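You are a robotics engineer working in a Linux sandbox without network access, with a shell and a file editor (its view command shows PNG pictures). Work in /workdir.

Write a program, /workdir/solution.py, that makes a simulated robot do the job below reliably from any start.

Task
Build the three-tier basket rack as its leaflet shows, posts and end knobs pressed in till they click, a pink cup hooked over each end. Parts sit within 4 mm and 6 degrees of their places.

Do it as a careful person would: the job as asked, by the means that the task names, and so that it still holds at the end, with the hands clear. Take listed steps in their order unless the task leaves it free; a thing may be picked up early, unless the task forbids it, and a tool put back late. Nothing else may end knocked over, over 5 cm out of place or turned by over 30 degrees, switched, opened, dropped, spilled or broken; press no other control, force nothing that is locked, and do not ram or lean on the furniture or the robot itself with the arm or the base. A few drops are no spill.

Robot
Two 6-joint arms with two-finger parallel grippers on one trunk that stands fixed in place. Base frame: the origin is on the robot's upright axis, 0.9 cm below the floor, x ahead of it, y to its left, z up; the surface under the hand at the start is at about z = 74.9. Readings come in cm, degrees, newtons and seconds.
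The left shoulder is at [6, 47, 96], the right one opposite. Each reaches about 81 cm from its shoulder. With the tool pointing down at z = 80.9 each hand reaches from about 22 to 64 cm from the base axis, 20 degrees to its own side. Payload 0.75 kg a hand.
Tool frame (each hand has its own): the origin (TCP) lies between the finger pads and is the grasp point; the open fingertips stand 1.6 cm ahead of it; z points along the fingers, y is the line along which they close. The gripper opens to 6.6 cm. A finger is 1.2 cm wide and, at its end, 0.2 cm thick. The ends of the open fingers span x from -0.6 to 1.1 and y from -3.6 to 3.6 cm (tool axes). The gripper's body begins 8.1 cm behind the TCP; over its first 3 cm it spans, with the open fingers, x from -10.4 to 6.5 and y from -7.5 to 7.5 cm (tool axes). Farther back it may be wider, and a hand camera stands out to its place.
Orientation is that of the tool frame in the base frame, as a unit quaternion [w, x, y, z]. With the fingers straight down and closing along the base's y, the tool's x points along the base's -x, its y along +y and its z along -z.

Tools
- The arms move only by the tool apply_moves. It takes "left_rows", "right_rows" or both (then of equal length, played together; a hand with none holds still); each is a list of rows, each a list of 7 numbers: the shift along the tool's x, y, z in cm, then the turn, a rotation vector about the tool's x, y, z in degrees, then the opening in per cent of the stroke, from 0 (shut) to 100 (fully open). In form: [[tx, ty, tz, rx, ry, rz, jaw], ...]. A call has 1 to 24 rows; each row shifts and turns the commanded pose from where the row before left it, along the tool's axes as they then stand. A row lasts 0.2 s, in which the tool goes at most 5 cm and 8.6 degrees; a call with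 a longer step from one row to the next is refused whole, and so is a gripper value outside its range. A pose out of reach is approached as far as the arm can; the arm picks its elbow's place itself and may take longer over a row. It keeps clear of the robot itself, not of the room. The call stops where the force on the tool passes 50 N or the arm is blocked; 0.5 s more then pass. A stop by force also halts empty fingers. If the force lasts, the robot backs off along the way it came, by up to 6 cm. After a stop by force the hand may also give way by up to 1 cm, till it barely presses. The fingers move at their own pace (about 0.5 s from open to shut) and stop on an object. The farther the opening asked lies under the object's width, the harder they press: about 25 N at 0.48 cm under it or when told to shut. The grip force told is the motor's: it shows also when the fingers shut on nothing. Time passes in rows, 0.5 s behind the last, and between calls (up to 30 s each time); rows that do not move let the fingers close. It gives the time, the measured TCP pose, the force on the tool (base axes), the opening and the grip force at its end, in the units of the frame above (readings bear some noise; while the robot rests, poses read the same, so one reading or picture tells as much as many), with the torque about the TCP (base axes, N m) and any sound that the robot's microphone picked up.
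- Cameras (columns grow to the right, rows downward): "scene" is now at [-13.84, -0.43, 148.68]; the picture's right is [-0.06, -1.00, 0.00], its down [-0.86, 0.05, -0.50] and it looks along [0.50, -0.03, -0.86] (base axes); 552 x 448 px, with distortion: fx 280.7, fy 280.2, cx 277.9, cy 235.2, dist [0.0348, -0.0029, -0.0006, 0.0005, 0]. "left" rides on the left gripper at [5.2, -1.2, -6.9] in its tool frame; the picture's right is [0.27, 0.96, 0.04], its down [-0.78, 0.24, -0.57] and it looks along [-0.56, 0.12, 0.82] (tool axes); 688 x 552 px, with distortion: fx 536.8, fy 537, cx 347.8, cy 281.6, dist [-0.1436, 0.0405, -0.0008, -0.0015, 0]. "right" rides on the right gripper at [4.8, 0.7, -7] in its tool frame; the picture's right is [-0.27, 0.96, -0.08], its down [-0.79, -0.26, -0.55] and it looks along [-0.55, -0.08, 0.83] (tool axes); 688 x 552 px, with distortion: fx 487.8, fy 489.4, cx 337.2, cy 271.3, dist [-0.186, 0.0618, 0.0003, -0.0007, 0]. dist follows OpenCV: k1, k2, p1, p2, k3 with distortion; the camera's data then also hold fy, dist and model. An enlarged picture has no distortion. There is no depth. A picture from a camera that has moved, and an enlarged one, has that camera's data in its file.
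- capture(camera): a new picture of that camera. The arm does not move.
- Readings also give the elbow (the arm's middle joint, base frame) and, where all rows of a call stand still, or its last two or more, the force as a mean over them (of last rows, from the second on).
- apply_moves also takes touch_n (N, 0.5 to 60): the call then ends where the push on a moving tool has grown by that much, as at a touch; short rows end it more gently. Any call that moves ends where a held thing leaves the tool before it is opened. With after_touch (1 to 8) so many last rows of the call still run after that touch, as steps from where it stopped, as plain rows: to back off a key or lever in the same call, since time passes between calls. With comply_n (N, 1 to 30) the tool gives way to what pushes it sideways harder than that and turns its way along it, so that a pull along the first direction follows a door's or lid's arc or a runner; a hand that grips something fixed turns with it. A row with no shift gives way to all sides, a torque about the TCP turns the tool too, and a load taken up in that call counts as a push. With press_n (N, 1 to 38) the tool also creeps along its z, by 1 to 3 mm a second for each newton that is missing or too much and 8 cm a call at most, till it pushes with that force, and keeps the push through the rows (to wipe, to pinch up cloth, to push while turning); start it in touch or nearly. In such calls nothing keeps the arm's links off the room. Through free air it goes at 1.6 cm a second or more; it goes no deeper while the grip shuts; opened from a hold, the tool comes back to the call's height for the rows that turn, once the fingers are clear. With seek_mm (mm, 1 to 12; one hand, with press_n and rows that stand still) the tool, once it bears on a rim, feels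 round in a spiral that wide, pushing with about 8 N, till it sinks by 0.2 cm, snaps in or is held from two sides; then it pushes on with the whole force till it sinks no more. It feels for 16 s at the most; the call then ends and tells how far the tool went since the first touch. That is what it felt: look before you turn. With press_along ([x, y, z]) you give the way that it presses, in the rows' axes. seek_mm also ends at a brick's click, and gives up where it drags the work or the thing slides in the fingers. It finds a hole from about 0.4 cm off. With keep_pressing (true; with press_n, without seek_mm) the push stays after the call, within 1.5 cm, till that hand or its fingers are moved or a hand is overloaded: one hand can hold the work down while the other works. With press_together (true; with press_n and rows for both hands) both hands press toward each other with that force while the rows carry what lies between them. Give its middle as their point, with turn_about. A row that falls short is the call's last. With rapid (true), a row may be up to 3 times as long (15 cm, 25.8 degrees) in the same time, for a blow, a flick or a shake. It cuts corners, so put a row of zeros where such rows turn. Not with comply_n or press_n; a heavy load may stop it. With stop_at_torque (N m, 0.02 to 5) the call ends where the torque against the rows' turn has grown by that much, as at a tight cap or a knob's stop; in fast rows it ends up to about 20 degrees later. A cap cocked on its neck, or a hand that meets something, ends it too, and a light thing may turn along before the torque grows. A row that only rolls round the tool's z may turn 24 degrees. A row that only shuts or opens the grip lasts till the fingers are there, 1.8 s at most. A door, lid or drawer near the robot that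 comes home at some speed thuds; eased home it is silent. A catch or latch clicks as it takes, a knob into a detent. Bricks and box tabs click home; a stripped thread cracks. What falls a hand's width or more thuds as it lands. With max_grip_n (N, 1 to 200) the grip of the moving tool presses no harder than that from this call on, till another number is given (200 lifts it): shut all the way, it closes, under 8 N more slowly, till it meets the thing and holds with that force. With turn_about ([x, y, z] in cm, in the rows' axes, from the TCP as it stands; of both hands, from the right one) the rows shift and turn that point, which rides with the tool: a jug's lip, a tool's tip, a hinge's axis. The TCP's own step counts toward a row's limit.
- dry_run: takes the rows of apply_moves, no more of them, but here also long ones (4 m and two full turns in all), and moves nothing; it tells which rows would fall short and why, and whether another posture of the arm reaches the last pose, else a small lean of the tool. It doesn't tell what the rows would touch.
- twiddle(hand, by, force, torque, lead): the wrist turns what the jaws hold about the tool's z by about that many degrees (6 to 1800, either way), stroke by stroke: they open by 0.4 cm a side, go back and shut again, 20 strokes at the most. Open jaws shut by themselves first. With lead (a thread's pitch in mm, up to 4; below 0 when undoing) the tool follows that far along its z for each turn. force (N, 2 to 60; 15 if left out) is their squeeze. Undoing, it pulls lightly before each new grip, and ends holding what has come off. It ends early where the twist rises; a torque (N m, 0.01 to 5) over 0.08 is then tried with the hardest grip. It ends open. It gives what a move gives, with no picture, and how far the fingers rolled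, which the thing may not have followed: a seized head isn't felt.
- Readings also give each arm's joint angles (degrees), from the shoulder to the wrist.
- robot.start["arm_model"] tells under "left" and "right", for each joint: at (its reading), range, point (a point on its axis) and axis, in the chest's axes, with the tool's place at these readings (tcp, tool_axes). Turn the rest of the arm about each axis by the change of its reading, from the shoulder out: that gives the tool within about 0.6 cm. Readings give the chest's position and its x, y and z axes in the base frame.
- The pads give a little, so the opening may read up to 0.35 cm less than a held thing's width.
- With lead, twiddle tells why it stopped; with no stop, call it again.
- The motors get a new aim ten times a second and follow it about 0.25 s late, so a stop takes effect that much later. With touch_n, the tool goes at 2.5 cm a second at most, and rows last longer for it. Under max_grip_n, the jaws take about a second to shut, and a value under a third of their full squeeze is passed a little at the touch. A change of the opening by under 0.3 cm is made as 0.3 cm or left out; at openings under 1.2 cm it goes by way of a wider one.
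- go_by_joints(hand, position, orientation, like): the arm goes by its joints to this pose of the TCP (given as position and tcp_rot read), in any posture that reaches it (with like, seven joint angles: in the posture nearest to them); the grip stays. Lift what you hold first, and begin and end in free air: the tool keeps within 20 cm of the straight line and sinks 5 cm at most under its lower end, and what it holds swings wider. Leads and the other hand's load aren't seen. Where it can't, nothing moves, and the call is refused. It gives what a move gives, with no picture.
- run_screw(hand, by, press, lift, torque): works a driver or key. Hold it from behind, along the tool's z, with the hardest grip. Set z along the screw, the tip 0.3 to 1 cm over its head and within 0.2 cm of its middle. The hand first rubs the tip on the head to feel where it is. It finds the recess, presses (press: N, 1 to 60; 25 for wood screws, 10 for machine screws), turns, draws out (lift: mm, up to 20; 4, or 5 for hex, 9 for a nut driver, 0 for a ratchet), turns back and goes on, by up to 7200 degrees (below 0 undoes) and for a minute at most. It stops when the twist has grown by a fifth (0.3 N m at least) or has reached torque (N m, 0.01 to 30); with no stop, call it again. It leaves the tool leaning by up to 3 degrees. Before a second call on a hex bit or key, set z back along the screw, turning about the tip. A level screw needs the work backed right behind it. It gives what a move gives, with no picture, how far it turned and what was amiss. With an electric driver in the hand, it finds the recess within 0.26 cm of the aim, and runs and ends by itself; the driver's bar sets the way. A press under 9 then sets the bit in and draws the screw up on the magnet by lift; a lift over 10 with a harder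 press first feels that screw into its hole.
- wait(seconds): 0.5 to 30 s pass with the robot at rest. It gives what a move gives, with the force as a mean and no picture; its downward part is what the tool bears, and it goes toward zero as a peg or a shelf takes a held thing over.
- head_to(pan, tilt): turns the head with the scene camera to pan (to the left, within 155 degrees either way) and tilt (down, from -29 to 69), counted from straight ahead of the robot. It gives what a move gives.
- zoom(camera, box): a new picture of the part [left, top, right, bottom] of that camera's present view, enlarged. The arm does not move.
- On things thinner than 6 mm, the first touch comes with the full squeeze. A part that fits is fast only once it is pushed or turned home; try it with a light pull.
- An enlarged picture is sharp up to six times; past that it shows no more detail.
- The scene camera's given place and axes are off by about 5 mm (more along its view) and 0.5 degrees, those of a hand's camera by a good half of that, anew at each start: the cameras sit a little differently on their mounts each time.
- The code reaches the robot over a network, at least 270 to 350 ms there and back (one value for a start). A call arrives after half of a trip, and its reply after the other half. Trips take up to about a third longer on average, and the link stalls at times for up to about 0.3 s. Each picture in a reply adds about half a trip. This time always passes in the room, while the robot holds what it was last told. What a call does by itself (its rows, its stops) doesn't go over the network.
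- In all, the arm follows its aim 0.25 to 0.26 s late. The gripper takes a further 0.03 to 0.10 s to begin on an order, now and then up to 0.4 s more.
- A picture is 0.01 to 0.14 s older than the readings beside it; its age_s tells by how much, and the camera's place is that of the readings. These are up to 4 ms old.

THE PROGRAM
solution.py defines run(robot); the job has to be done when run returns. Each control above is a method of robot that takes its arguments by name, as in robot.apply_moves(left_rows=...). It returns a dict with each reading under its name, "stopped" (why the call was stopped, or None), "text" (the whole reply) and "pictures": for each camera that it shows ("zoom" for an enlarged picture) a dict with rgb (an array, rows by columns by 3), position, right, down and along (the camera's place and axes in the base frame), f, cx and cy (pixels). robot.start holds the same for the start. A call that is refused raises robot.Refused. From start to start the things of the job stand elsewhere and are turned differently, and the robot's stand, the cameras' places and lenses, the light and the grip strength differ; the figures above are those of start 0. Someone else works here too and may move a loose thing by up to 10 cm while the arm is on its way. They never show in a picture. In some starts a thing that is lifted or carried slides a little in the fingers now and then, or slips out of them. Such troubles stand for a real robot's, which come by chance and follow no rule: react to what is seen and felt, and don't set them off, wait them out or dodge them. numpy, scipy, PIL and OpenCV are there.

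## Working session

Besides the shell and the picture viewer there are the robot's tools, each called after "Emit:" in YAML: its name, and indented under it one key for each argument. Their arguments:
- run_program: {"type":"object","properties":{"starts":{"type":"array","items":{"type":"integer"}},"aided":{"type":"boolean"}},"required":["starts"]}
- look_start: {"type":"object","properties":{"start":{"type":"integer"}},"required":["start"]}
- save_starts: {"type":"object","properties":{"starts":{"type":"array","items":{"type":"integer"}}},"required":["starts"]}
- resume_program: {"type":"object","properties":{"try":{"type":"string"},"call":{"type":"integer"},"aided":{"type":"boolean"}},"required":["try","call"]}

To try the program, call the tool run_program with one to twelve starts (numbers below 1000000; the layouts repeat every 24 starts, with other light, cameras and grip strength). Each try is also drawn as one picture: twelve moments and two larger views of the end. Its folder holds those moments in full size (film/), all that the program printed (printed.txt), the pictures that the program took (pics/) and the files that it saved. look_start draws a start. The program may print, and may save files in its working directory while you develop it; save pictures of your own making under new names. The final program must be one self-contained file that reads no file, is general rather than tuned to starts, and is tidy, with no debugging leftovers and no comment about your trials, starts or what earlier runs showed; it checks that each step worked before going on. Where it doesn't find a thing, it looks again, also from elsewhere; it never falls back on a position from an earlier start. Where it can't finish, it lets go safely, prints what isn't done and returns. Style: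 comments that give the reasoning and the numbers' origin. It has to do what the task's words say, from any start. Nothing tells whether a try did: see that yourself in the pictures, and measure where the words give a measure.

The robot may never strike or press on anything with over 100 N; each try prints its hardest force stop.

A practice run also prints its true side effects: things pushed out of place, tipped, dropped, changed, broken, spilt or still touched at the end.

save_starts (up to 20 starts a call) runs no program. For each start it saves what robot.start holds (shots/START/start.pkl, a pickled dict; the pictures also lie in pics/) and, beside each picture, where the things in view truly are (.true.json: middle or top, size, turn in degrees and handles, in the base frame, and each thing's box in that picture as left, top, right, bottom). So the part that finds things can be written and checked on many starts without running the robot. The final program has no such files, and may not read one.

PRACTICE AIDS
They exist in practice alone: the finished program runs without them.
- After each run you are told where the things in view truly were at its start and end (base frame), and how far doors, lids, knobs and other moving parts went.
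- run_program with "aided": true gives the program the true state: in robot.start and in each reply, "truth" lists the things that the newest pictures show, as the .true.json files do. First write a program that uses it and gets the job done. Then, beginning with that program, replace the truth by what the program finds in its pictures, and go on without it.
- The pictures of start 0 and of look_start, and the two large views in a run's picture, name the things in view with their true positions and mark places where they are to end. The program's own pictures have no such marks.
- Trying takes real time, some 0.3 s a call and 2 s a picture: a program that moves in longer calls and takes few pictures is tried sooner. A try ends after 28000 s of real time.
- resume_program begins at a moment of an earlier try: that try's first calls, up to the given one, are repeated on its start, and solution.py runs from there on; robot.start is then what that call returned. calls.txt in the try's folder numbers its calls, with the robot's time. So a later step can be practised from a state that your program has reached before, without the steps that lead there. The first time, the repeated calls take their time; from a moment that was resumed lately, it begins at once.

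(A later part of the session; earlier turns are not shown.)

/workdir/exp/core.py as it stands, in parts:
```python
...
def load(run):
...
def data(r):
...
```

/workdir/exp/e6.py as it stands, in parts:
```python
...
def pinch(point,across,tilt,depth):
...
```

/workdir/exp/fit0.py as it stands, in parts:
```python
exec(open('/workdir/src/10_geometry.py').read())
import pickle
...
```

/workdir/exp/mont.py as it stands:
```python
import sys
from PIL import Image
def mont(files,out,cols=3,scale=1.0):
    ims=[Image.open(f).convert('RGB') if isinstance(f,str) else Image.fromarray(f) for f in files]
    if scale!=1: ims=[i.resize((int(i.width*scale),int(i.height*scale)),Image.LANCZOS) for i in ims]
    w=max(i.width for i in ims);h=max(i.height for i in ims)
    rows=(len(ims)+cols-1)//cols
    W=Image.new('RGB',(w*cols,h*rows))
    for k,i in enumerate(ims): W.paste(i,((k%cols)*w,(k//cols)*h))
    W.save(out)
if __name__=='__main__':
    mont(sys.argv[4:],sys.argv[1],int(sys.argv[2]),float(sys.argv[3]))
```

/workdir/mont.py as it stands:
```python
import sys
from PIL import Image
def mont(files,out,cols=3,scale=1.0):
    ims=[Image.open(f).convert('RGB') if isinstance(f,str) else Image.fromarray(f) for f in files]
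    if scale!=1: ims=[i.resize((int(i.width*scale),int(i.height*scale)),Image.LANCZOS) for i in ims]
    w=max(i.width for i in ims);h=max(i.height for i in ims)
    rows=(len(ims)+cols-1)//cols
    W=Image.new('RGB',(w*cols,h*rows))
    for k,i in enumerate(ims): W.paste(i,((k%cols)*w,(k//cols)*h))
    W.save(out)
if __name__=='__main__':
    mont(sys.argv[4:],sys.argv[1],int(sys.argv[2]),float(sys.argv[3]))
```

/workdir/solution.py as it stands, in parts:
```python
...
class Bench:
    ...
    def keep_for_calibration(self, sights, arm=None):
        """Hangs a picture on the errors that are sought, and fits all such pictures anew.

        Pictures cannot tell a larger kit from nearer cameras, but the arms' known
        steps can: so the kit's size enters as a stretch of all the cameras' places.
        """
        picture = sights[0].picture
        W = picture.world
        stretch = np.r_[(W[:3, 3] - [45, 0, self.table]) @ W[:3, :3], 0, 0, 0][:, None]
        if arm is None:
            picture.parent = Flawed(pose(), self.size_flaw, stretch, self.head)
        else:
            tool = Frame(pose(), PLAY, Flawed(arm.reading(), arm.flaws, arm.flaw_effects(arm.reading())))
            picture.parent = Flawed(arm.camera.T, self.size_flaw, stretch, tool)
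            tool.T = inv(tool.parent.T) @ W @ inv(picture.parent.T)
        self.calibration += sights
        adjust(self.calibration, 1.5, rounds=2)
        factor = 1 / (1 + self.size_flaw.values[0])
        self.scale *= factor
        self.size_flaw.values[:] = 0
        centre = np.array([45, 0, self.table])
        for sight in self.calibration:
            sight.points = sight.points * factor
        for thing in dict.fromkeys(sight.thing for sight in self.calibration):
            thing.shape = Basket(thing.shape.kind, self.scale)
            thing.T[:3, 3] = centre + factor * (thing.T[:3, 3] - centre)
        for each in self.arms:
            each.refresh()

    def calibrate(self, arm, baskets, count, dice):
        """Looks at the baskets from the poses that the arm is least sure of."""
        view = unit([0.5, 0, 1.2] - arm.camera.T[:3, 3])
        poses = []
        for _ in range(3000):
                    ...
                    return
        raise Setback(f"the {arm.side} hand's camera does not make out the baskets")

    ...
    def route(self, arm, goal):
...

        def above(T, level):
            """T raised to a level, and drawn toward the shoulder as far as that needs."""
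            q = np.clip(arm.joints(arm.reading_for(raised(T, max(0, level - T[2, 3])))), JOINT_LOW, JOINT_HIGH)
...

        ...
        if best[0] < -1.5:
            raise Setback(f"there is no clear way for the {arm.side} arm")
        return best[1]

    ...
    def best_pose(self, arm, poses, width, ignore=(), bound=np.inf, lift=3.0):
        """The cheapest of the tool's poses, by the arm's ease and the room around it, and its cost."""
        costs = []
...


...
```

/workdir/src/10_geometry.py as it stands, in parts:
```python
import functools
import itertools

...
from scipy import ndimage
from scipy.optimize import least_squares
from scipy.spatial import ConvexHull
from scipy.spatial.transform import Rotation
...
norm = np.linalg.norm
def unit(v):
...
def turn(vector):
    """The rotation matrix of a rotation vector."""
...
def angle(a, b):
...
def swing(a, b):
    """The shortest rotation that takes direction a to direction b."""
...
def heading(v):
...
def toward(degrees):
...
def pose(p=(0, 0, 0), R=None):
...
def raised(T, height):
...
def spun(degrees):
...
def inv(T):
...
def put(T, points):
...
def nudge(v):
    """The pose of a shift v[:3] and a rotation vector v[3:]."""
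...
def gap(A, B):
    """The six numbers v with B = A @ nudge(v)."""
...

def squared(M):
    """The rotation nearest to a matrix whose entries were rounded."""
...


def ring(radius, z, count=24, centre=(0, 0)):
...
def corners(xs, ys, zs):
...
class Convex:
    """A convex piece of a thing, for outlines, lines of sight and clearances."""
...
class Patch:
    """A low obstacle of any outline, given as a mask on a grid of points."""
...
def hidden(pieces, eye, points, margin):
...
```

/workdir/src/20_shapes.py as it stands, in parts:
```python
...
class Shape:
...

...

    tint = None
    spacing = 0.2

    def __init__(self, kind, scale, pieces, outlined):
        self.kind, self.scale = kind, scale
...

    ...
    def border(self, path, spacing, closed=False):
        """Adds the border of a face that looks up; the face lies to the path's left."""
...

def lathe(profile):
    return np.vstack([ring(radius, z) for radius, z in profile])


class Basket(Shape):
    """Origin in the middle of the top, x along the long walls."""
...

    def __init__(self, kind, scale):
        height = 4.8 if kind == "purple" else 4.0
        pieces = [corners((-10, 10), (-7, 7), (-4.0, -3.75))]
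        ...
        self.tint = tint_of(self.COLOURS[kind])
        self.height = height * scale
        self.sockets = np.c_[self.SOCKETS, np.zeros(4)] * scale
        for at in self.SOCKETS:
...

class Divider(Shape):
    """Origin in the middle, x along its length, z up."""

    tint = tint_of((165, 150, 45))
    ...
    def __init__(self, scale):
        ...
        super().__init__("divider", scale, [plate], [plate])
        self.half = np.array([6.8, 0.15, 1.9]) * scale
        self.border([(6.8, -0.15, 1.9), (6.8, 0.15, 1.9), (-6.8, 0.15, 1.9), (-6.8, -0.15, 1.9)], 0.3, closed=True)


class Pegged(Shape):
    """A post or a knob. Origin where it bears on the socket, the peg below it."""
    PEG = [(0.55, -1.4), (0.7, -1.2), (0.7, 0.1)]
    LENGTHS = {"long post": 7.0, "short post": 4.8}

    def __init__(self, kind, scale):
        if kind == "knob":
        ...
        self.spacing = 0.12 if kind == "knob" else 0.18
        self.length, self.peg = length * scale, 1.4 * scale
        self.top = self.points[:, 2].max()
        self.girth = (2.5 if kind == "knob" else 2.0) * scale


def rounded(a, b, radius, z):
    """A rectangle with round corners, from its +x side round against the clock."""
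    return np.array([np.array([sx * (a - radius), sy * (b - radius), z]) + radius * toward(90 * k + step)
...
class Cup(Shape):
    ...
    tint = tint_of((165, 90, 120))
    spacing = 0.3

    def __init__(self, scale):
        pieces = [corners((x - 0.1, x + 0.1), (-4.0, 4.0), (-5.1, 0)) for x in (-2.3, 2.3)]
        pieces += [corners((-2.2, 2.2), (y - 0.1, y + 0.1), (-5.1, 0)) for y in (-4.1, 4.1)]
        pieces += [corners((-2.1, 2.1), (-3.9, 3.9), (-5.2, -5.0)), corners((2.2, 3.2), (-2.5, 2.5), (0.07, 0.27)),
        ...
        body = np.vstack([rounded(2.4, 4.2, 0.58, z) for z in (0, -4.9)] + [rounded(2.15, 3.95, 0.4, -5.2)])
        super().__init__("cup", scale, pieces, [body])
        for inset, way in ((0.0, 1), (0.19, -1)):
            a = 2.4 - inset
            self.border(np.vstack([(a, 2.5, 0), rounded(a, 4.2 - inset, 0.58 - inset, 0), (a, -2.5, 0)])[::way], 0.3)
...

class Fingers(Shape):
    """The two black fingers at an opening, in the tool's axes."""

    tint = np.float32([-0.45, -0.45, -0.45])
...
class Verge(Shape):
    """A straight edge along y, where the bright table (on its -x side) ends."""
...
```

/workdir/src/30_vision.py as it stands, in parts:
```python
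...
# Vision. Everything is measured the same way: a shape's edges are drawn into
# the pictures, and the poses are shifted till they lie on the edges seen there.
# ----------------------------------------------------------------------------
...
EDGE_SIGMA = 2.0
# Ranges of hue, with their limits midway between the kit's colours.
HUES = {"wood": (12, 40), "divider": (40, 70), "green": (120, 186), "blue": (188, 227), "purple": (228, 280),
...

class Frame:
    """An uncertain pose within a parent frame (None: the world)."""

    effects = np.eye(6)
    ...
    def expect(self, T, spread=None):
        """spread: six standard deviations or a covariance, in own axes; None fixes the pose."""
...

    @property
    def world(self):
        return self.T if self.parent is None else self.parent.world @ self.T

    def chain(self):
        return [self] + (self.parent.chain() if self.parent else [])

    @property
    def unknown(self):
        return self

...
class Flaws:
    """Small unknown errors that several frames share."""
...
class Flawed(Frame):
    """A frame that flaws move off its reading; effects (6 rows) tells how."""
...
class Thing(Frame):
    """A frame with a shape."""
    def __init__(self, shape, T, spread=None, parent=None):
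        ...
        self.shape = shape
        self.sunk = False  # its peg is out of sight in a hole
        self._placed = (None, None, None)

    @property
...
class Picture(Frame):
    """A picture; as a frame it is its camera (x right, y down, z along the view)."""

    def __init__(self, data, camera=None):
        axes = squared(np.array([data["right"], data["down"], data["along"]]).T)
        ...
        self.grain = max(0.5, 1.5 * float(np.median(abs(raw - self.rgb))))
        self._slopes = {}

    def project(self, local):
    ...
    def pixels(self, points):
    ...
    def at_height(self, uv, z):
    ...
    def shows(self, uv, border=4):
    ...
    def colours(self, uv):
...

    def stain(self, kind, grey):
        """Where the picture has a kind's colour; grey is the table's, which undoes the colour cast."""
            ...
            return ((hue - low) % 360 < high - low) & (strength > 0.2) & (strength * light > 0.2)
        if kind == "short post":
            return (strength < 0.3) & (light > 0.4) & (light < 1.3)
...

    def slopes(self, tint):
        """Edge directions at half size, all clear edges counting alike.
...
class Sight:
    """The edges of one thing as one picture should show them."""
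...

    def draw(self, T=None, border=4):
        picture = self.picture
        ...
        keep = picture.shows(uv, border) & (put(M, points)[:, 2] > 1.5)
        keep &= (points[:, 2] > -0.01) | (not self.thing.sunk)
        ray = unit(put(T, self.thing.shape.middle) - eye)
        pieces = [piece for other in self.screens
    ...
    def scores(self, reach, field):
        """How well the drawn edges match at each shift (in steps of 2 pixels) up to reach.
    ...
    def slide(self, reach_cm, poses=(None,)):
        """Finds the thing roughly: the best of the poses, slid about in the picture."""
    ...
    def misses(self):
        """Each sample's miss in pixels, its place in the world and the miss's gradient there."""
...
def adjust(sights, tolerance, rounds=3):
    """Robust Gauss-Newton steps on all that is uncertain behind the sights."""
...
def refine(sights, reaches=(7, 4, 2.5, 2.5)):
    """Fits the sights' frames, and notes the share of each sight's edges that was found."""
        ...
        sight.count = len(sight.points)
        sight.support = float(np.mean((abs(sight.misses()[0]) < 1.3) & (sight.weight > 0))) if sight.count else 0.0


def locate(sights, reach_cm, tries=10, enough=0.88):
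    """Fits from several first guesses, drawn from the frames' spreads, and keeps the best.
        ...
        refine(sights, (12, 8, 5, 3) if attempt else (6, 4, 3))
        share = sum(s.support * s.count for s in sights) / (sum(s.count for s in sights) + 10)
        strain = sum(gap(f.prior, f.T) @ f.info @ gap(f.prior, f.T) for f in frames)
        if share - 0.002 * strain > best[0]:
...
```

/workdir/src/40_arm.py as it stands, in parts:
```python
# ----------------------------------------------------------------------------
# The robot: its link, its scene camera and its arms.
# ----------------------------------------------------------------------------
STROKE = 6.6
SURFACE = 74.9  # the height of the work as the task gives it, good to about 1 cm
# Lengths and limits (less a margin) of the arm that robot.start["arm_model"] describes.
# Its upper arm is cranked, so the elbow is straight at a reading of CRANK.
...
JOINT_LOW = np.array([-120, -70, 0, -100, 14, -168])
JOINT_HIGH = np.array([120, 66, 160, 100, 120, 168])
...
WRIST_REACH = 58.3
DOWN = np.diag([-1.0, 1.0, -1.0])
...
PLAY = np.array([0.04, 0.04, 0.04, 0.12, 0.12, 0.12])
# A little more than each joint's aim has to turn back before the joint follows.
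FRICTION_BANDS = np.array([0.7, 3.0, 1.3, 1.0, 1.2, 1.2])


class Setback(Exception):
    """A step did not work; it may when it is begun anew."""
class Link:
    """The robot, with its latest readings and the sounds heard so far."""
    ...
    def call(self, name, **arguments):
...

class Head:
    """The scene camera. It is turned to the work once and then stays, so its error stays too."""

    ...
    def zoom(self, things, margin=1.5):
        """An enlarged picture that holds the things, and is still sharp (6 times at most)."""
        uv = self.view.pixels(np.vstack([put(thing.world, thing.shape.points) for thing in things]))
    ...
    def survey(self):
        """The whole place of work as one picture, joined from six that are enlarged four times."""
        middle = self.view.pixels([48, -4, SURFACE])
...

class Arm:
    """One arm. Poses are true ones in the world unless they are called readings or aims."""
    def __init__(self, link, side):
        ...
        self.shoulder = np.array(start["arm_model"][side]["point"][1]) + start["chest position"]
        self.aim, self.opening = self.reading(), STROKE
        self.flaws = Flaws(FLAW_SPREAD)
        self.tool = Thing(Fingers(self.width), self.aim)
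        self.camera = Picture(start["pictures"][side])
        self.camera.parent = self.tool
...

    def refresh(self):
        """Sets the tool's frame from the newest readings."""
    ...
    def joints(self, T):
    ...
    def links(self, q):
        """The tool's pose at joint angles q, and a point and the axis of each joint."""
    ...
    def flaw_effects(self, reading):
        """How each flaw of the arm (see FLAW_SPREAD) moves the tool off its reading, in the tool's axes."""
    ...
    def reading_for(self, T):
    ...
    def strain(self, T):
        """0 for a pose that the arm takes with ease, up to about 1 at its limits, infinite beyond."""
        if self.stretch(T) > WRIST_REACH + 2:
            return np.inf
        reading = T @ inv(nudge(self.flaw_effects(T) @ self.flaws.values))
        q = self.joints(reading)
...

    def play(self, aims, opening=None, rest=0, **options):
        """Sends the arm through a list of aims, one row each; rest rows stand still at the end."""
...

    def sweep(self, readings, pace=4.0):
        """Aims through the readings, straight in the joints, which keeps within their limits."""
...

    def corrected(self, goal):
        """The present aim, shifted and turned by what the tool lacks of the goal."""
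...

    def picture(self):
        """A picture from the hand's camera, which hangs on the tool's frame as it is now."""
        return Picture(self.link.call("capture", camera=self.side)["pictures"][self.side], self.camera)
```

View /workdir/pics/m.png

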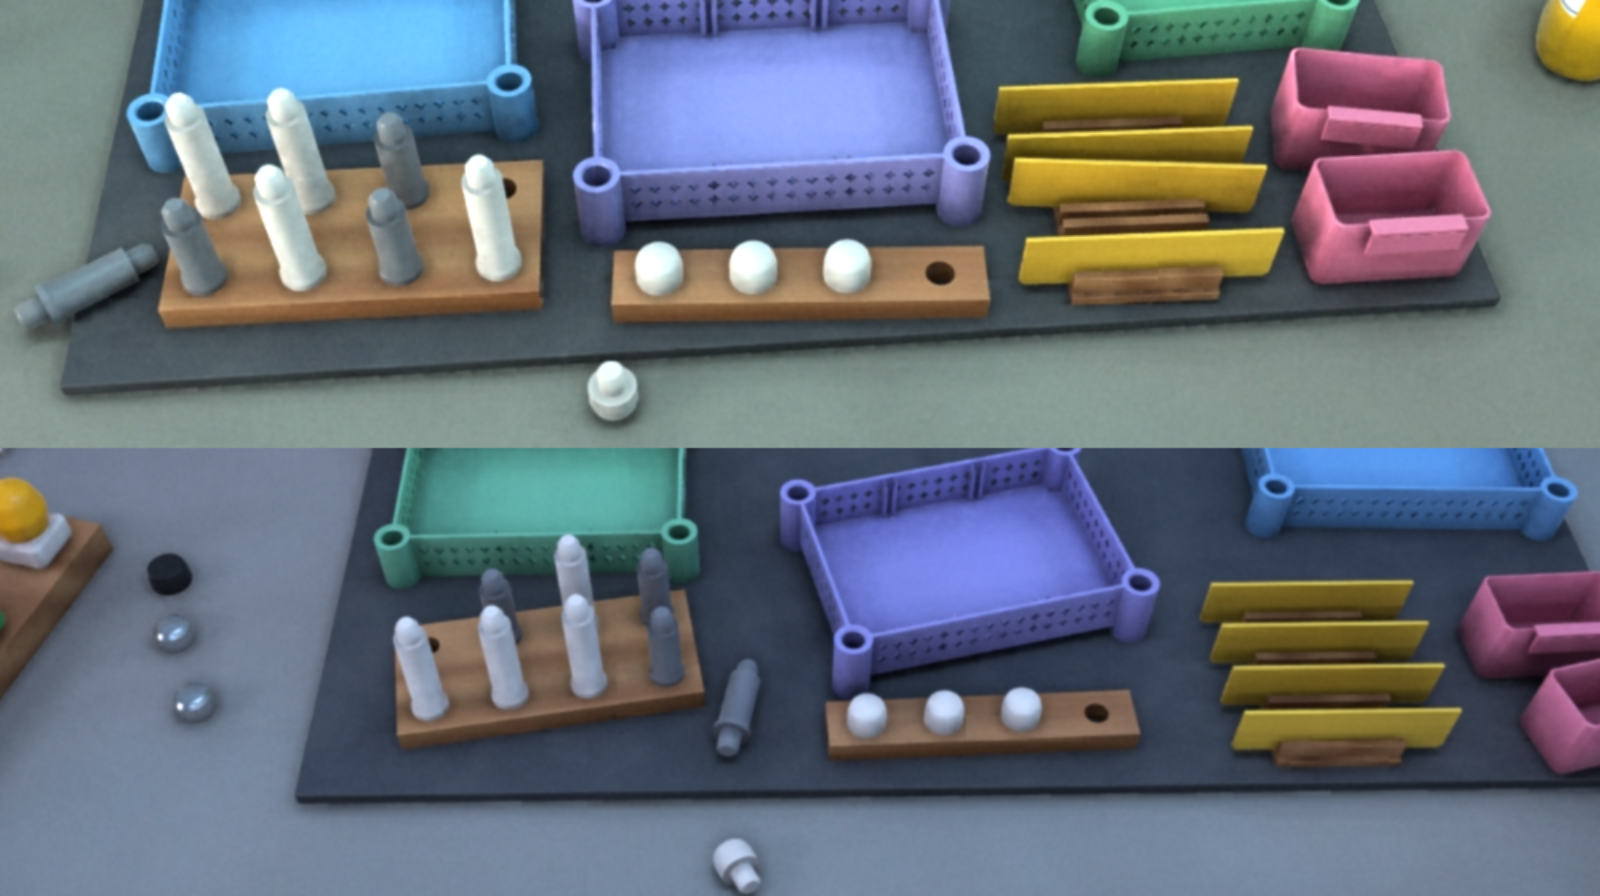

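```bash
cd /workdir && python3 - <<'EOF'
p='/workdir/src/20_shapes.py'; s=open(p).read()
s=s.replace('''        self.border([(6.8, -0.15, 1.9), (6.8, 0.15, 1.9), (-6.8, 0.15, 1.9), (-6.8, -0.15, 1.9)], 0.3, closed=True)
''','''
    def buried(self, points):
        return (points[:, 2] < -0.7) & (abs(points[:, 0]) < 4.5)
''')
s=s.replace('''        self.girth = (2.5 if kind == "knob" else 2.0) * scale
''','''        self.girth = (2.5 if kind == "knob" else 2.0) * scale

    def buried(self, points):
        return points[:, 2] < -0.01
''')
open(p,'w').write(s)
p='/workdir/src/30_vision.py'; s=open(p).read()
s=s.replace('''        keep &= (points[:, 2] > -0.01) | (not self.thing.sunk)
''','''        if self.thing.sunk:
            keep &= ~self.thing.shape.buried(points)
''')
s=s.replace("# its peg is out of sight in a hole","# it stands in its wooden holder, which hides its foot")
a=s.index('    def stain('); b=s.index('    def slopes(')
s=s[:a]+s[b:]
a=s.index('# Ranges of hue'); b=s.index('\n\nclass Frame')
s=s[:a]+s[b:]
open(p,'w').write(s)
p='/workdir/src/40_arm.py'; s=open(p).read()
a=s.index('class Head:'); b=s.index('class Arm:')
s=s[:a]+s[b:]
s=s.replace("# The robot: its link, its scene camera and its arms.","# The robot: its link and its arms.")
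s=s.replace("SURFACE = 74.9  # the height of the work as the task gives it, good to about 1 cm\n","")
open(p,'w').write(s)
EOF
cat > src/45_finding.py <<'EOF'
# ----------------------------------------------------------------------------
# The scene camera, and finding parts in its pictures.
# ----------------------------------------------------------------------------

SURFACE = 74.9  # the height of the work as the task gives it; the true one is measured
# Ranges of hue, with their limits midway between the kit's colours.
HUES = {"wood": (10, 70), "green": (120, 186), "blue": (188, 227), "purple": (228, 280), "cup": (320, 368)}


def shape_of(kind, scale):
    if kind in Basket.COLOURS:
        return Basket(kind, scale)
    return {"divider": Divider, "cup": Cup}[kind](scale) if kind in ("divider", "cup") else Pegged(kind, scale)


def resting(shape, R):
    """The pose in which a shape, turned by R, rests on z = 0 with its middle over the origin."""
    return pose([*-(R @ shape.middle)[:2], -(shape.points @ R[2]).min()], R)


def stances(shape):
    """The ways in which a part may rest: (in its holder or not, poses), the usual ones first."""
    def all_round(leans, step, period=360):
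        return [resting(shape, turn(Z * yaw) @ turn(lean)) for lean in leans for yaw in np.arange(0, period, step)]

    if isinstance(shape, Basket):
        return [(False, all_round([0 * X], 5, 180))]
    if isinstance(shape, Cup):
        return [(False, all_round([0 * X], 9)), (False, all_round([-90 * Y, 81 * Y, 90 * X, -90 * X, 180 * X], 10))]
    # The holders keep dividers 5.5 mm and pegs 2 mm above the mat.
    if isinstance(shape, Divider):
        return [(True, [raised(T, 0.55) for T in all_round([0 * X], 3, 180)]), (False, all_round([90 * X], 4, 180))]
    standing = (True, [raised(resting(shape, np.eye(3)), 0.2)])
    if shape.kind == "knob":
        return [standing, (False, all_round([180 * X], 360) + all_round([65 * X, 100 * X, 145 * X], 24))]
    return [standing, (False, all_round([92 * X], 8)), (False, all_round([72 * X, 108 * X], 8))]


def loosen(thing, slack):
    """Lets fits shift a resting thing by about slack, and lift or tip it as far as such a thing may be."""
    lean = 1.0 if thing.sunk else 30 / thing.shape.radius
    R = np.kron(np.eye(2), thing.world[:3, :3])
    spread = np.array([slack, slack, 0.15 if thing.sunk else 0.5, lean, lean, 60 * slack / thing.shape.radius])
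    thing.expect(thing.T, R.T @ np.diag(spread ** 2) @ R)


def silhouette(picture, things):
    mask = np.zeros(picture.size[::-1], np.uint8)
    for thing in things:
        for piece in thing.pieces:
            cv2.fillConvexPoly(mask, cv2.convexHull(picture.pixels(piece.points).round().astype(np.int32)), 1)
    return mask > 0


def share_in(mask, uv):
    return ndimage.map_coordinates(mask, uv.T[::-1], order=0).mean()


def merit(sight, stain, wood):
    """How well a fitted sight is borne out, 1 at best: by its edges and by the colours beside them."""
    thing, shape = sight.thing, sight.thing.shape
    if sight.count < 20:
        return 0.0
    if isinstance(shape, Pegged) and thing.sunk:
        if share_in(wood, sight.picture.pixels(put(thing.world, ring(1.7 * shape.scale, 0)))) < 0.2:
            return 0.0
    inside = min(1.0, share_in(stain, sight.uv - 2.5 * sight.normal) / (0.5 if shape.tint is None else 0.7))
    found = np.mean(sight.weight * (abs(sight.misses()[0]) < 1.3))
    # White that runs on beyond a knob's outline belongs to its peg, or to some other thing.
    spill = share_in(stain, sight.uv + 4 * sight.normal) if shape.kind == "knob" else 0.0
    return (sight.support + found) / 2 * inside - 0.7 * spill


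def guesses(probe, poses, stain, ground):
    """Rough poses of the probe's thing all over its picture, the likeliest first."""
    picture, shape = probe.picture, probe.thing.shape
    field = np.dstack([picture.slopes(shape.tint), np.float32(stain[::2, ::2])])
    busy = stain[::2, ::2] & ((norm(field[..., :2], axis=2) > 0.4) | (shape.tint is not None))
    out = []
    # Within a cell of 8 cm the perspective changes too little to matter.
    for x, y in itertools.product(range(23, 84 if isinstance(shape, Basket) else 72, 8), range(-52, 46, 8)):
        spot = np.array([x, y, ground(x, y)])
        per_cm = picture.per_cm(spot)
        centre = picture.pixels(spot + put(poses[0], shape.middle)) / 2
        (left, top), (right, bottom) = np.maximum([centre - 2.4 * per_cm, centre + 2.4 * per_cm], 0).astype(int)
        if busy[top:bottom, left:right].sum() < 0.012 * (shape.radius * per_cm) ** 2:
            continue
        for T in poses:
            if probe.draw(pose(spot) @ T, border=-60) > 12:
                score, shift = probe.scores(4.5 * per_cm, field)
                middle, at = put(T, shape.middle), spot
                for _ in range(2):
                    at = picture.at_height(picture.pixels(spot + middle) + shift, ground(*at[:2]) + middle[2])[0]
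                out.append((score, pose(at - middle) @ T))
    return [T for _, T in sorted(out, key=lambda guess: -guess[0])]


class Head:
    """The scene camera. It is turned to the work once and then stays, so its error stays too."""

    def __init__(self, link):
        self.link = link
        link.call("head_to", pan=0, tilt=52)
        self.view = Picture(link.call("capture", camera="scene")["pictures"]["scene"])
        bare_table = corners(range(24, 34), range(-30, 30, 2), [SURFACE])
        self.grey = np.median(self.view.colours(self.view.pixels(bare_table)), axis=0)
        self.hues = dict(HUES)

    def enlarge(self, centre, share):
        half = self.view.size * share / 2
        centre = np.clip(centre, half, self.view.size - half)
        box = [int(v) for v in np.r_[centre - half, centre + half]]
        return self.link.call("zoom", camera="scene", box=box)["pictures"]["zoom"]

    def zoom(self, things, margin=1.5):
        """An enlarged picture that holds the things, and is still sharp (6 times at most)."""
        uv = self.view.pixels(np.vstack([put(thing.world, thing.shape.points) for thing in things]))
        span = np.ptp(uv, axis=0) + 2 * margin * self.view.per_cm(things[0].middle)
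        share = np.clip((span / self.view.size).max(), 1 / 6, 0.99)
        return Picture(self.enlarge((uv.min(0) + uv.max(0)) / 2, share), self.view)

    def overview(self):
        return Picture(self.enlarge(self.view.pixels([55, -4, SURFACE]), 0.65), self.view)

    def survey(self):
        """The whole place of work as one picture, joined from six that are enlarged four times."""
        middle = self.view.pixels([48, -4, SURFACE])
        return self.join([self.enlarge(middle + 0.24 * self.view.size * step, 0.25)
                          for step in itertools.product((-1, 0, 1), (-0.5, 0.5))])

    def join(self, tiles):
        f = 4 * self.view.f[0]
        firsts = np.array([-np.array([tile["cx"], tile["cy"]]) * f / tile["f"] for tile in tiles])
        lasts = firsts + [np.array(tile["rgb"].shape[1::-1]) * f / tile["f"] for tile in tiles]
        origin = firsts.min(0)
        size = tuple(int(v) for v in lasts.max(0) - origin)
        rgb = np.zeros((*size[::-1], 3), np.uint8)
        for tile, first in zip(tiles, firsts):
            cv2.warpAffine(tile["rgb"], np.c_[np.eye(2) * f / tile["f"], first - origin], size, rgb,
                           borderMode=cv2.BORDER_TRANSPARENT)
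        picture = Picture({**tiles[0], "rgb": rgb, "f": f, "fy": f, "cx": -origin[0], "cy": -origin[1]}, self.view)
        if "divider" not in self.hues:
            # Wood and yellow lie only some 17 degrees of hue apart, less than the light shifts both.
            u, v = picture.pixels(corners(np.arange(36, 58, 0.3), np.arange(-42, 36, 0.3), [SURFACE + 2])).astype(int).T
            hues = self.hsv(picture)[0][v, u][self.stain(picture, "wood")[v, u]]
            between = np.percentile(hues, [20, 85]).mean()
            self.hues.update(wood=(between - 17, between), divider=(between, 70))
        return picture

    def hsv(self, picture):
        """Hue, strength and light, with the table's grey as white, which undoes the colour cast."""
        return cv2.split(cv2.cvtColor(picture.rgb / np.float32(self.grey), cv2.COLOR_RGB2HSV))

    def stain(self, picture, kind):
        """Where the picture has a kind's colour."""
        hue, strength, light = self.hsv(picture)
        if kind in self.hues:
            low, high = self.hues[kind]
            return ((hue - low) % 360 < high - low) & (strength > 0.2) & (strength * light > 0.2)
        if kind == "short post":
            return (strength < 0.3) & (light > 0.4) & (light < 1.3)
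        return (strength < 0.2) & (light > 1.15)

    def search(self, picture, shape, wanted, known, ground):
        """Up to so many things of a shape that are not among the known ones."""
        colour, wood = self.stain(picture, shape.kind), self.stain(picture, "wood")
        # Grey and white are everywhere, so such parts have to show nearly their whole outline.
        least = 0.82 if shape.tint is None else 0.55
        found, groups = [], stances(shape)

        def unexplained():
            return colour & ~silhouette(picture, [t for t in known + found if not isinstance(t.shape, Basket)])

        def judge(thing, stain):
            thing.T = thing.prior.copy()
            sight = Sight(picture, thing, known + found)
            refine([sight], (8, 5, 3, 2.5))
            twin = any(norm(thing.middle - t.middle) < 1.2 for t in known + found if t.shape.kind == shape.kind)
            return 0.0 if twin else merit(sight, stain, wood)

        while groups and len(found) < wanted:
            sunk, poses = groups[0]
            probe = Sight(picture, Thing(shape, pose()))
            probe.thing.sunk = sunk
            stain, trials, before = unexplained(), {}, len(found)
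            for T in guesses(probe, poses, stain, ground)[:15 + 12 * wanted]:
                thing = Thing(shape, T)
                thing.sunk = sunk
                loosen(thing, 1.0)
                trials[thing] = judge(thing, stain)
            while trials and len(found) < wanted:
                best = max(trials, key=trials.get)
                print('   ', shape.kind, round(trials[best], 2), best.middle, round(angle(best.T[:3, 2], Z)))  # DEV
                if trials.pop(best) < least:
                    break
                found.append(best)
                stain = unexplained()
                trials.update({t: judge(t, stain) for t in trials if len(found) < wanted
                               and norm(t.middle - best.middle) < 2 * shape.radius})
            # A cell gives one guess for each pose, so a second pass may find a neighbour.
            if len(found) == before:
                groups.pop(0)
        return found


EOF
cat > exp/t15.py <<'EOF'
from core import *
ims=[]
for run in sorted(glob.glob('runs/009*')):
    L=load(run); h=Head.__new__(Head); h.view=Picture(data(L[4][2])); tr=L[4][2]['truth']; s=tr[0]['size'][0]/22.5; z=tr[0]['foot_top_z'][0]; h.hues=dict(HUES)
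    Bs=[Thing(Basket(t['name'].split()[0],s),pose([*t['centre'][:2],t['foot_top_z'][1]],turn(Z*t['yaw'])),[.04,.04,.04,.01,.01,.4]) for t in tr[:3]]
    h.view.expect(h.view.T,[.5,.5,.8,.5,.5,.5]); locate([Sight(Picture(data(L[5+k][2]),h.view),Bs[k]) for k in range(3)],2.5); h.view.expect(h.view.T)
    h.grey=np.median(h.view.colours(h.view.pixels(corners(range(24, 34), range(-30, 30, 2), [SURFACE]))), axis=0)
    p=h.join([data(L[i][2]) for i in (8,9,10,11,12,13)]); known=list(Bs); print(run,p.size,p.grain,h.hues['wood'])
    for kind,n in(('cup',2),('divider',4),('long post',4),('short post',4),('knob',4)):
        t0=time.time(); known+=h.search(p,shape_of(kind,s),n,known,lambda x,y:z-(x<38)); print(kind,round(time.time()-t0,1))
EOF
python3 exp/t15.py
```

```text
runs/009_start10 [1510  716] 0.7305679321289062 (np.float64(12.053548812866211), np.float64(29.05354881286621))
    cup 0.83 [ 44.47 -34.54  77.82] 0
    cup 0.81 [ 52.16 -34.41  77.84] 0
cup 2.0
    divider 0.99 [ 42.26 -20.93  77.58] 0
    divider 0.99 [ 47.35 -20.83  77.57] 1
    divider 0.99 [ 49.67 -20.59  77.57] 0
    divider 0.99 [ 53.37 -20.39  77.57] 0
divider 2.9
    long post 1.0 [42.37 14.8  80.34] 0
    long post 0.99 [41.67 25.47 80.34] 0
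    long post 0.97 [46.72 31.17 80.31] 0
    long post 0.29 [41.33  6.39 80.32] 2
    long post 0.97 [47.03 25.82 80.34] 0
long post 1.1
    short post 0.99 [42.03 20.13 79.2 ] 0
    short post 0.95 [41.33 30.81 79.2 ] 0
    short post 0.6 [ 41.07 -12.64  79.21] 0
    short post 1.0 [47.35 20.47 79.21] 0
    short post 0.6 [ 41.07 -12.64  79.21] 0
    short post 0.6 [ 41.07 -12.64  79.21] 0
    short post 0.95 [41.16 37.35 76.27] 91
short post 14.1
    knob 1.0 [41.49  5.89 77.05] 0
    knob 0.99 [41.67 -4.38 77.04] 0
    knob 0.99 [41.58  0.75 77.05] 0
    knob 0.0 [41.67 -4.37 77.04] 0
    knob 0.0 [34.22  8.06 76.04] 0
    knob 1.0 [34.69  8.14 75.92] 180
knob 2.7
runs/009_start13 [1322  626] 0.6423826217651367 (np.float64(14.501905250549317), np.float64(31.501905250549317))
    cup 0.88 [ 40.04 -49.53  78.41] 0
    cup 0.81 [ 46.72 -47.64  78.39] 0
cup 1.5
    divider 1.0 [ 42.77 -33.56  78.09] 0
    divider 0.99 [ 39.43 -33.59  78.09] 0
    divider 0.99 [ 46.1  -33.54  78.12] 0
    divider 1.0 [ 49.44 -33.53  78.09] 0
divider 2.9
    long post 1.0 [43.13 16.08 80.53] 0
    long post 0.99 [42.32 20.82 80.53] 0
    long post 0.98 [43.94 11.34 80.53] 0
    long post 0.99 [48.64 12.14 80.53] 0
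long post 0.5
    short post 1.0 [49.43  7.4  79.52] 0
    short post 1.0 [47.83 16.88 79.52] 0
    short post 0.96 [44.7   6.59 79.51] 0
    short post 0.5 [ 41.74 -14.88  79.53] 0
    short post 0.5 [ 41.74 -14.88  79.53] 0
    short post 0.99 [42.52  2.2  76.79] 93
short post 12.7
    knob 1.0 [40.85 -5.5  77.57] 0
    knob 0.99 [ 41.01 -10.13  77.57] 0
    knob 0.96 [ 41.2  -14.76  77.56] 0
    knob 0.36 [56.38 46.56 77.55] 0
    knob 0.36 [56.38 46.56 77.55] 0
    knob 0.98 [31.67  2.14 75.91] 42
knob 2.4
runs/009_start16 [1413  673] 1.0435924530029297 (np.float64(18.79738006591797), np.float64(35.79738006591797))
    cup 0.89 [ 47.34 -33.56  76.77] 0
    cup 0.8 [ 55.58 -35.76  76.73] 0
cup 1.9
    divider 0.99 [ 50.1  -26.06  76.44] 0
    divider 0.97 [ 47.92 -15.46  76.44] 0
    divider 0.97 [ 49.37 -22.53  76.44] 0
    divider 0.97 [ 48.64 -19.    76.44] 0
divider 3.1
    long post 1.0 [43.58 22.68 79.11] 0
    long post 0.98 [43.75 33.11 79.11] 0
    long post 0.98 [43.52 17.48 79.11] 0
    long post 0.95 [48.82 22.61 79.09] 0
long post 0.7
    short post 0.99 [43.62 27.87 78.  ] 0
    short post 0.98 [48.84 27.8  78.  ] 0
    short post 0.0 [43.97 13.17 78.  ] 0
    short post 0.0 [43.97 13.17 78.  ] 0
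    short post 0.97 [43.93 38.33 75.17] 92
    short post 0.94 [45.74 13.58 75.4 ] 86
short post 13.1
    knob 1.0 [43.96  1.79 75.9 ] 0
    knob 0.97 [44.45 -3.2  75.89] 0
    knob 0.0 [44.46 -3.19 75.89] 0
    knob 0.0 [74.39 38.74 75.91] 0
    knob 1.0 [ 38.72 -16.24  75.3 ] 93
    knob 0.99 [37.03 14.51 74.27] 69
knob 2.3
```

```bash
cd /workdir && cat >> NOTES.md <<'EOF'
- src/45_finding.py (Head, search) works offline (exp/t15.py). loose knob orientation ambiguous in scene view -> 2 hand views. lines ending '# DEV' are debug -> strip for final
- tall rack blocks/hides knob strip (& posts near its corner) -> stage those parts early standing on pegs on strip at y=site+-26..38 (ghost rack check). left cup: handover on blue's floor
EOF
python3 - <<'EOF'
p='/workdir/src/40_arm.py'; s=open(p).read()
a=s.index('    def play('); b=s.index('    def sweep(')
s=s[:a]+'''    def play(self, aims, opening=None, rest=1):
        """Sends the arm through a list of aims, one row each; rest rows stand still at the end."""
        if opening is not None:
            self.opening = float(np.clip(opening, 0, STROKE))
        aims = list(aims)
        aims += [aims[-1] if aims else self.aim] * rest
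        for first in range(0, len(aims), 24):
            part = [self.aim] + aims[first:first + 24]
            rows = [[float(v) for v in gap(a, b)] + [100 * self.opening / STROKE] for a, b in zip(part, part[1:])]
            reply = self.link.call("apply_moves", **{self.side + "_rows": rows})
            for change in np.diff([self.joints(aim) for aim in part], axis=0):
                self.slack = np.clip(self.slack + change, -FRICTION, FRICTION)
            self.aim = self.reading() if reply["stopped"] else part[-1]
            self.astray |= bool(reply["stopped"]) or "out of reach" in reply["text"]
            if "out of reach" in reply["text"]: print('   SHORT', reply["text"].split("arm can:")[1][:130])  # DEV
            self.refresh()
            if reply["stopped"]:
                raise Setback(f"the {self.side} arm was stopped: {reply['stopped']}")

    def resync(self):
        """Makes the robot's commanded pose, which no reading tells, the pose that is read."""
        if self.astray:
            reading = self.reading()
            x, y, z, w = Rotation.from_matrix(reading[:3, :3]).as_quat().tolist()
            with contextlib.suppress(Setback):
                self.link.call("go_by_joints", hand=self.side, position=reading[:3, 3].tolist(),
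                               orientation=[w, x, y, z])
                self.aim, self.slack, self.astray = reading, np.zeros(6), False
                self.refresh()

    def steer(self, goal, pace=1.0, push=0.0):
        """Goes straight to the goal, and adds push newtons to its downward push there.

        The aims keep their present lead over the readings. A joint that has to
        turn the other way first gets its aim across its band of friction, or it
        would start late and the tool would swerve.
        """
        now, wanted = self.reading(), self.reading_for(goal)
        q = self.joints(now)
        change = self.joints(wanted) - q
        lead = self.joints(self.aim) - q + (FRICTION * np.sign(change) - self.slack) * np.minimum(abs(change) / 0.8, 1)
        _, points, axes = self.links(q)
        lead += np.degrees(np.cross(axes, (now[:3, 3] - points) / 100) @ (-push * Z) / STIFFNESS)
        aims = [self.links(self.joints(T) + lead)[0] for T in between(now, wanted, pace)]
        self.play(between(self.aim, aims[0], 4.0) + aims[1:])

'''+s[b:]
a=s.index('    def corrected('); b=s.index('    def picture(')
s=s[:a]+s[b:]
s=s.replace('''# A little more than each joint's aim has to turn back before the joint follows.
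FRICTION_BANDS = np.array([0.7, 3.0, 1.3, 1.0, 1.2, 1.2])
''','''# How far each joint trails its aim by friction (degrees) and how stiff it is (N m per
# radian), as its readings show when it goes to and fro and when it presses.
FRICTION = np.array([0.12, 1.0, 0.4, 0.15, 0.25, 0.2])
STIFFNESS = np.array([43, 230, 200, 12, 32, 12])
''')
s=s.replace('''        self.aim, self.opening = self.reading(), STROKE
''','''        self.aim, self.opening = self.reading(), STROKE
        self.slack, self.astray = np.zeros(6), True
        self.grey = None
''')
s=s.replace('''    def refresh(self):''','''    @property
    def force(self):
        return np.array(self.link.state[self.side + "_wrist_force"])

    @property
    def lead(self):
        """How far the aim lies above the tool; it shrinks when the tool meets something below."""
        return self.aim[2, 3] - self.reading()[2, 3]

    def refresh(self):''')
s=s.replace('''["pictures"][self.side], self.camera)''','''["pictures"][self.side], self.camera, self.grey)''')
s=s.replace('''        if self.stretch(T) > WRIST_REACH + 2:
            return np.inf
''','''        if self.stretch(T) > WRIST_REACH + 2 or T[2, 2] > 0.2:
            return np.inf
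''')
open(p,'w').write(s)

p='/workdir/src/10_geometry.py'; s=open(p).read()
s=s.replace('''def squared(M):''','''def between(A, B, pace):
    """Poses on the straight way from A up to B, at most pace cm and 7 degrees apart."""
    step = gap(A, B)
    count = int(max(norm(step[:3]) / pace, norm(step[3:]) / 7)) + 1
    return [A @ nudge(step * (i + 1) / count) for i in range(count)]


def squared(M):''')
s=s.replace("import functools\n","import collections\nimport contextlib\nimport functools\n").replace("from scipy.optimize import least_squares\n","")
open(p,'w').write(s)

p='/workdir/src/30_vision.py'; s=open(p).read()
s=s.replace("def __init__(self, data, camera=None):","def __init__(self, data, camera=None, grey=None):")
s=s.replace('''        self._slopes = {}
''','''        self.grey = grey  # the bare table's colour in this camera
        self._slopes = {}

    def detached(self):
        """Takes the picture off its camera, so that it keeps its pose when the arm moves on."""
        T, self.parent = self.world, None
        self.expect(T, [0.05, 0.05, 0.05, 0.15, 0.15, 0.15])
        return self

    @functools.cached_property
    def hsv(self):
        """Hue, strength and light, with the table's grey as white, which undoes the colour cast."""
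        return cv2.split(cv2.cvtColor(self.rgb / np.float32(self.grey), cv2.COLOR_RGB2HSV))
''',1)
s=s.replace('''        sight.support = float(np.mean((abs(sight.misses()[0]) < 1.3) & (sight.weight > 0))) if sight.count else 0.0
''','''        if sight.count:
            # Without a tint any edge counts, and grain alone makes faint ones: these count less.
            worth = sight.weight if sight.thing.shape.tint is None else np.minimum(2 * sight.weight, 1)
            sight.support = float(np.mean(worth * (abs(sight.misses()[0]) < sight.tolerance)))


def support(sights):
    return sum(s.support * s.count for s in sights) / (sum(s.count for s in sights) + 5)
''')
s=s.replace('''        share = sum(s.support * s.count for s in sights) / (sum(s.count for s in sights) + 10)
''','''        share = support(sights)
''')
s=s.replace('''    def draw(self, T=None, border=4):''','''    @property
    def tolerance(self):
        """The miss in pixels that still counts as a match; the shapes are good to about 0.4 mm."""
        return float(np.clip(0.04 * self.picture.per_cm(self.thing.middle), 1.3, 2.0))

    def draw(self, T=None, border=4):''')
open(p,'w').write(s)

p='/workdir/src/45_finding.py'; s=open(p).read()
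a=s.index('    def hsv('); b=s.index('    def stain(')
s=s[:a]+s[b:]
s=s.replace("self.hsv(picture)","picture.hsv").replace("share), self.view)","share), self.view, self.grey)").replace("0.65), self.view)","0.65), self.view, self.grey)")
s=s.replace('''        picture = Picture({**tiles[0], "rgb": rgb, "f": f, "fy": f, "cx": -origin[0], "cy": -origin[1]}, self.view)
''','''        data = {**tiles[0], "rgb": rgb, "f": f, "fy": f, "cx": -origin[0], "cy": -origin[1]}
        picture = Picture(data, self.view, self.grey)
''')
s=s.replace("between = np.percentile","split = np.percentile").replace("wood=(between - 17, between), divider=(between, 70)","wood=(split - 17, split), divider=(split, 70)")
s=s.replace('''    found = np.mean(sight.weight * (abs(sight.misses()[0]) < 1.3))
''','').replace("(sight.support + found) / 2 * inside","sight.support * inside")
s=s.replace("least = 0.82 if shape.tint is None else 0.55","least = 0.78 if shape.tint is None else 0.55")
s=s.replace('''        if busy[top:bottom, left:right].sum() < 0.012 * (shape.radius * per_cm) ** 2:
''','''        if busy[top:bottom, left:right].sum() < 0.012 * (shape.radius * per_cm) ** 2 or per_cm > 50:
''')
open(p,'w').write(s)

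p='/workdir/src/20_shapes.py'; s=open(p).read()
s=s.replace('''    tint = None
    spacing = 0.2
''','''    tint = None
    spacing = 0.2
    turns = (0, 180)  # the turns about its z that leave it as it is
''')
s=s.replace('''def lathe(profile):''','''def pinch(point, across, tilt, ahead=0.0):
    """The tool's pose that closes along across on a point that lies so far ahead of the TCP.

    Untilted, it points down. The middle of the pads lies 3 mm to the TCP's +x.
    """
    R = turn(across * tilt) @ np.c_[np.cross(across, -Z), across, -Z]
    return pose(np.asarray(point) - R @ [0.3, 0, ahead], R)


def wall_grips(spots, scale, depth):
    """Grips, each with a cost, on a thin wall at spots (cost, point on its top edge, its normal)."""
    return [(cost + (tilt / 60) ** 2, pinch(np.multiply(point, scale) - depth * Z, side * normal, tilt, 0.5))
            for cost, point, normal in spots for side in (1, -1) for tilt in range(-48, 49, 8)]


def lathe(profile):''')
s=s.replace('''        self.height = height * scale
''','''        self.height, self.girth = height * scale, 0.3 * scale
''')
s=s.replace('''

class Divider(Shape):''','''
    def grips(self):
        """The nearer to the middle the less it droops; the ribs on the long walls are left free."""
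        return wall_grips([((x / 8) ** 2, (x, 7, 0), Y) for x in (-6, 0, 6)]
                          + [(0.2 + (y / 8) ** 2, (10, y, 0), X) for y in (-4, -2, 0, 2, 4)], self.scale, 1.4)


class Divider(Shape):''')
s=s.replace('''        self.half = np.array([6.8, 0.15, 1.9]) * scale
''','''        self.girth = 0.3 * scale

    def grips(self):
        return wall_grips([((x / 6) ** 2, (x, 0, 1.9), Y) for x in (0, 2, 4)], self.scale, 0.8)
''')
s=s.replace('''    def __init__(self, kind, scale):
        if kind == "knob":''','''    turns = range(0, 360, 15)

    def __init__(self, kind, scale):
        if kind == "knob":''').replace('''"short post": 4.8}

    turns''','''"short post": 4.8}
    turns''')
s=s.replace('''        self.length, self.peg = length * scale, 1.4 * scale
        self.top = self.points[:, 2].max()
''','''        self.length = length * scale
''')
s=s.replace('''    def buried(self, points):
        return points[:, 2] < -0.01
''','''    def buried(self, points):
        return points[:, 2] < -0.01

    def grips(self):
        """From above on a standing one; one that lies leaves room only for the fingers' very ends."""
        if self.kind == "knob":
            spots = [(0.0, 0.95, 0.9), (0.1, 0.85, 1.15)]
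        else:
            spots = [(0.0, self.length - 1.4, 0.5), (0.2, self.length - 1.6, 1.1), (0.3, self.length - 2.8, 1.1)]
        return [(cost + min((tilt / 70) ** 2, abs(tilt) / 100), pinch([0, 0, z], Y, tilt, ahead))
                for cost, z, ahead in spots for tilt in range(-104, 105, 8)]
''')
s=s.replace('''    spacing = 0.3

    def __init__(self, scale):
        pieces = [corners((x - 0.1''','''    spacing = 0.3
    turns = (0,)

    def __init__(self, scale):
        pieces = [corners((x - 0.1''')
s=s.replace('''        super().__init__("cup", scale, pieces, [body])
''','''        super().__init__("cup", scale, pieces, [body])
        self.girth = 0.19 * scale
''')
s=s.replace('''

class Fingers(Shape):''','''
    def grips(self):
        return wall_grips([(0.0, (-2.3, 0, 0), X)] + [(0.1, (-2.3, y, 0), X) for y in (-2, 2)]
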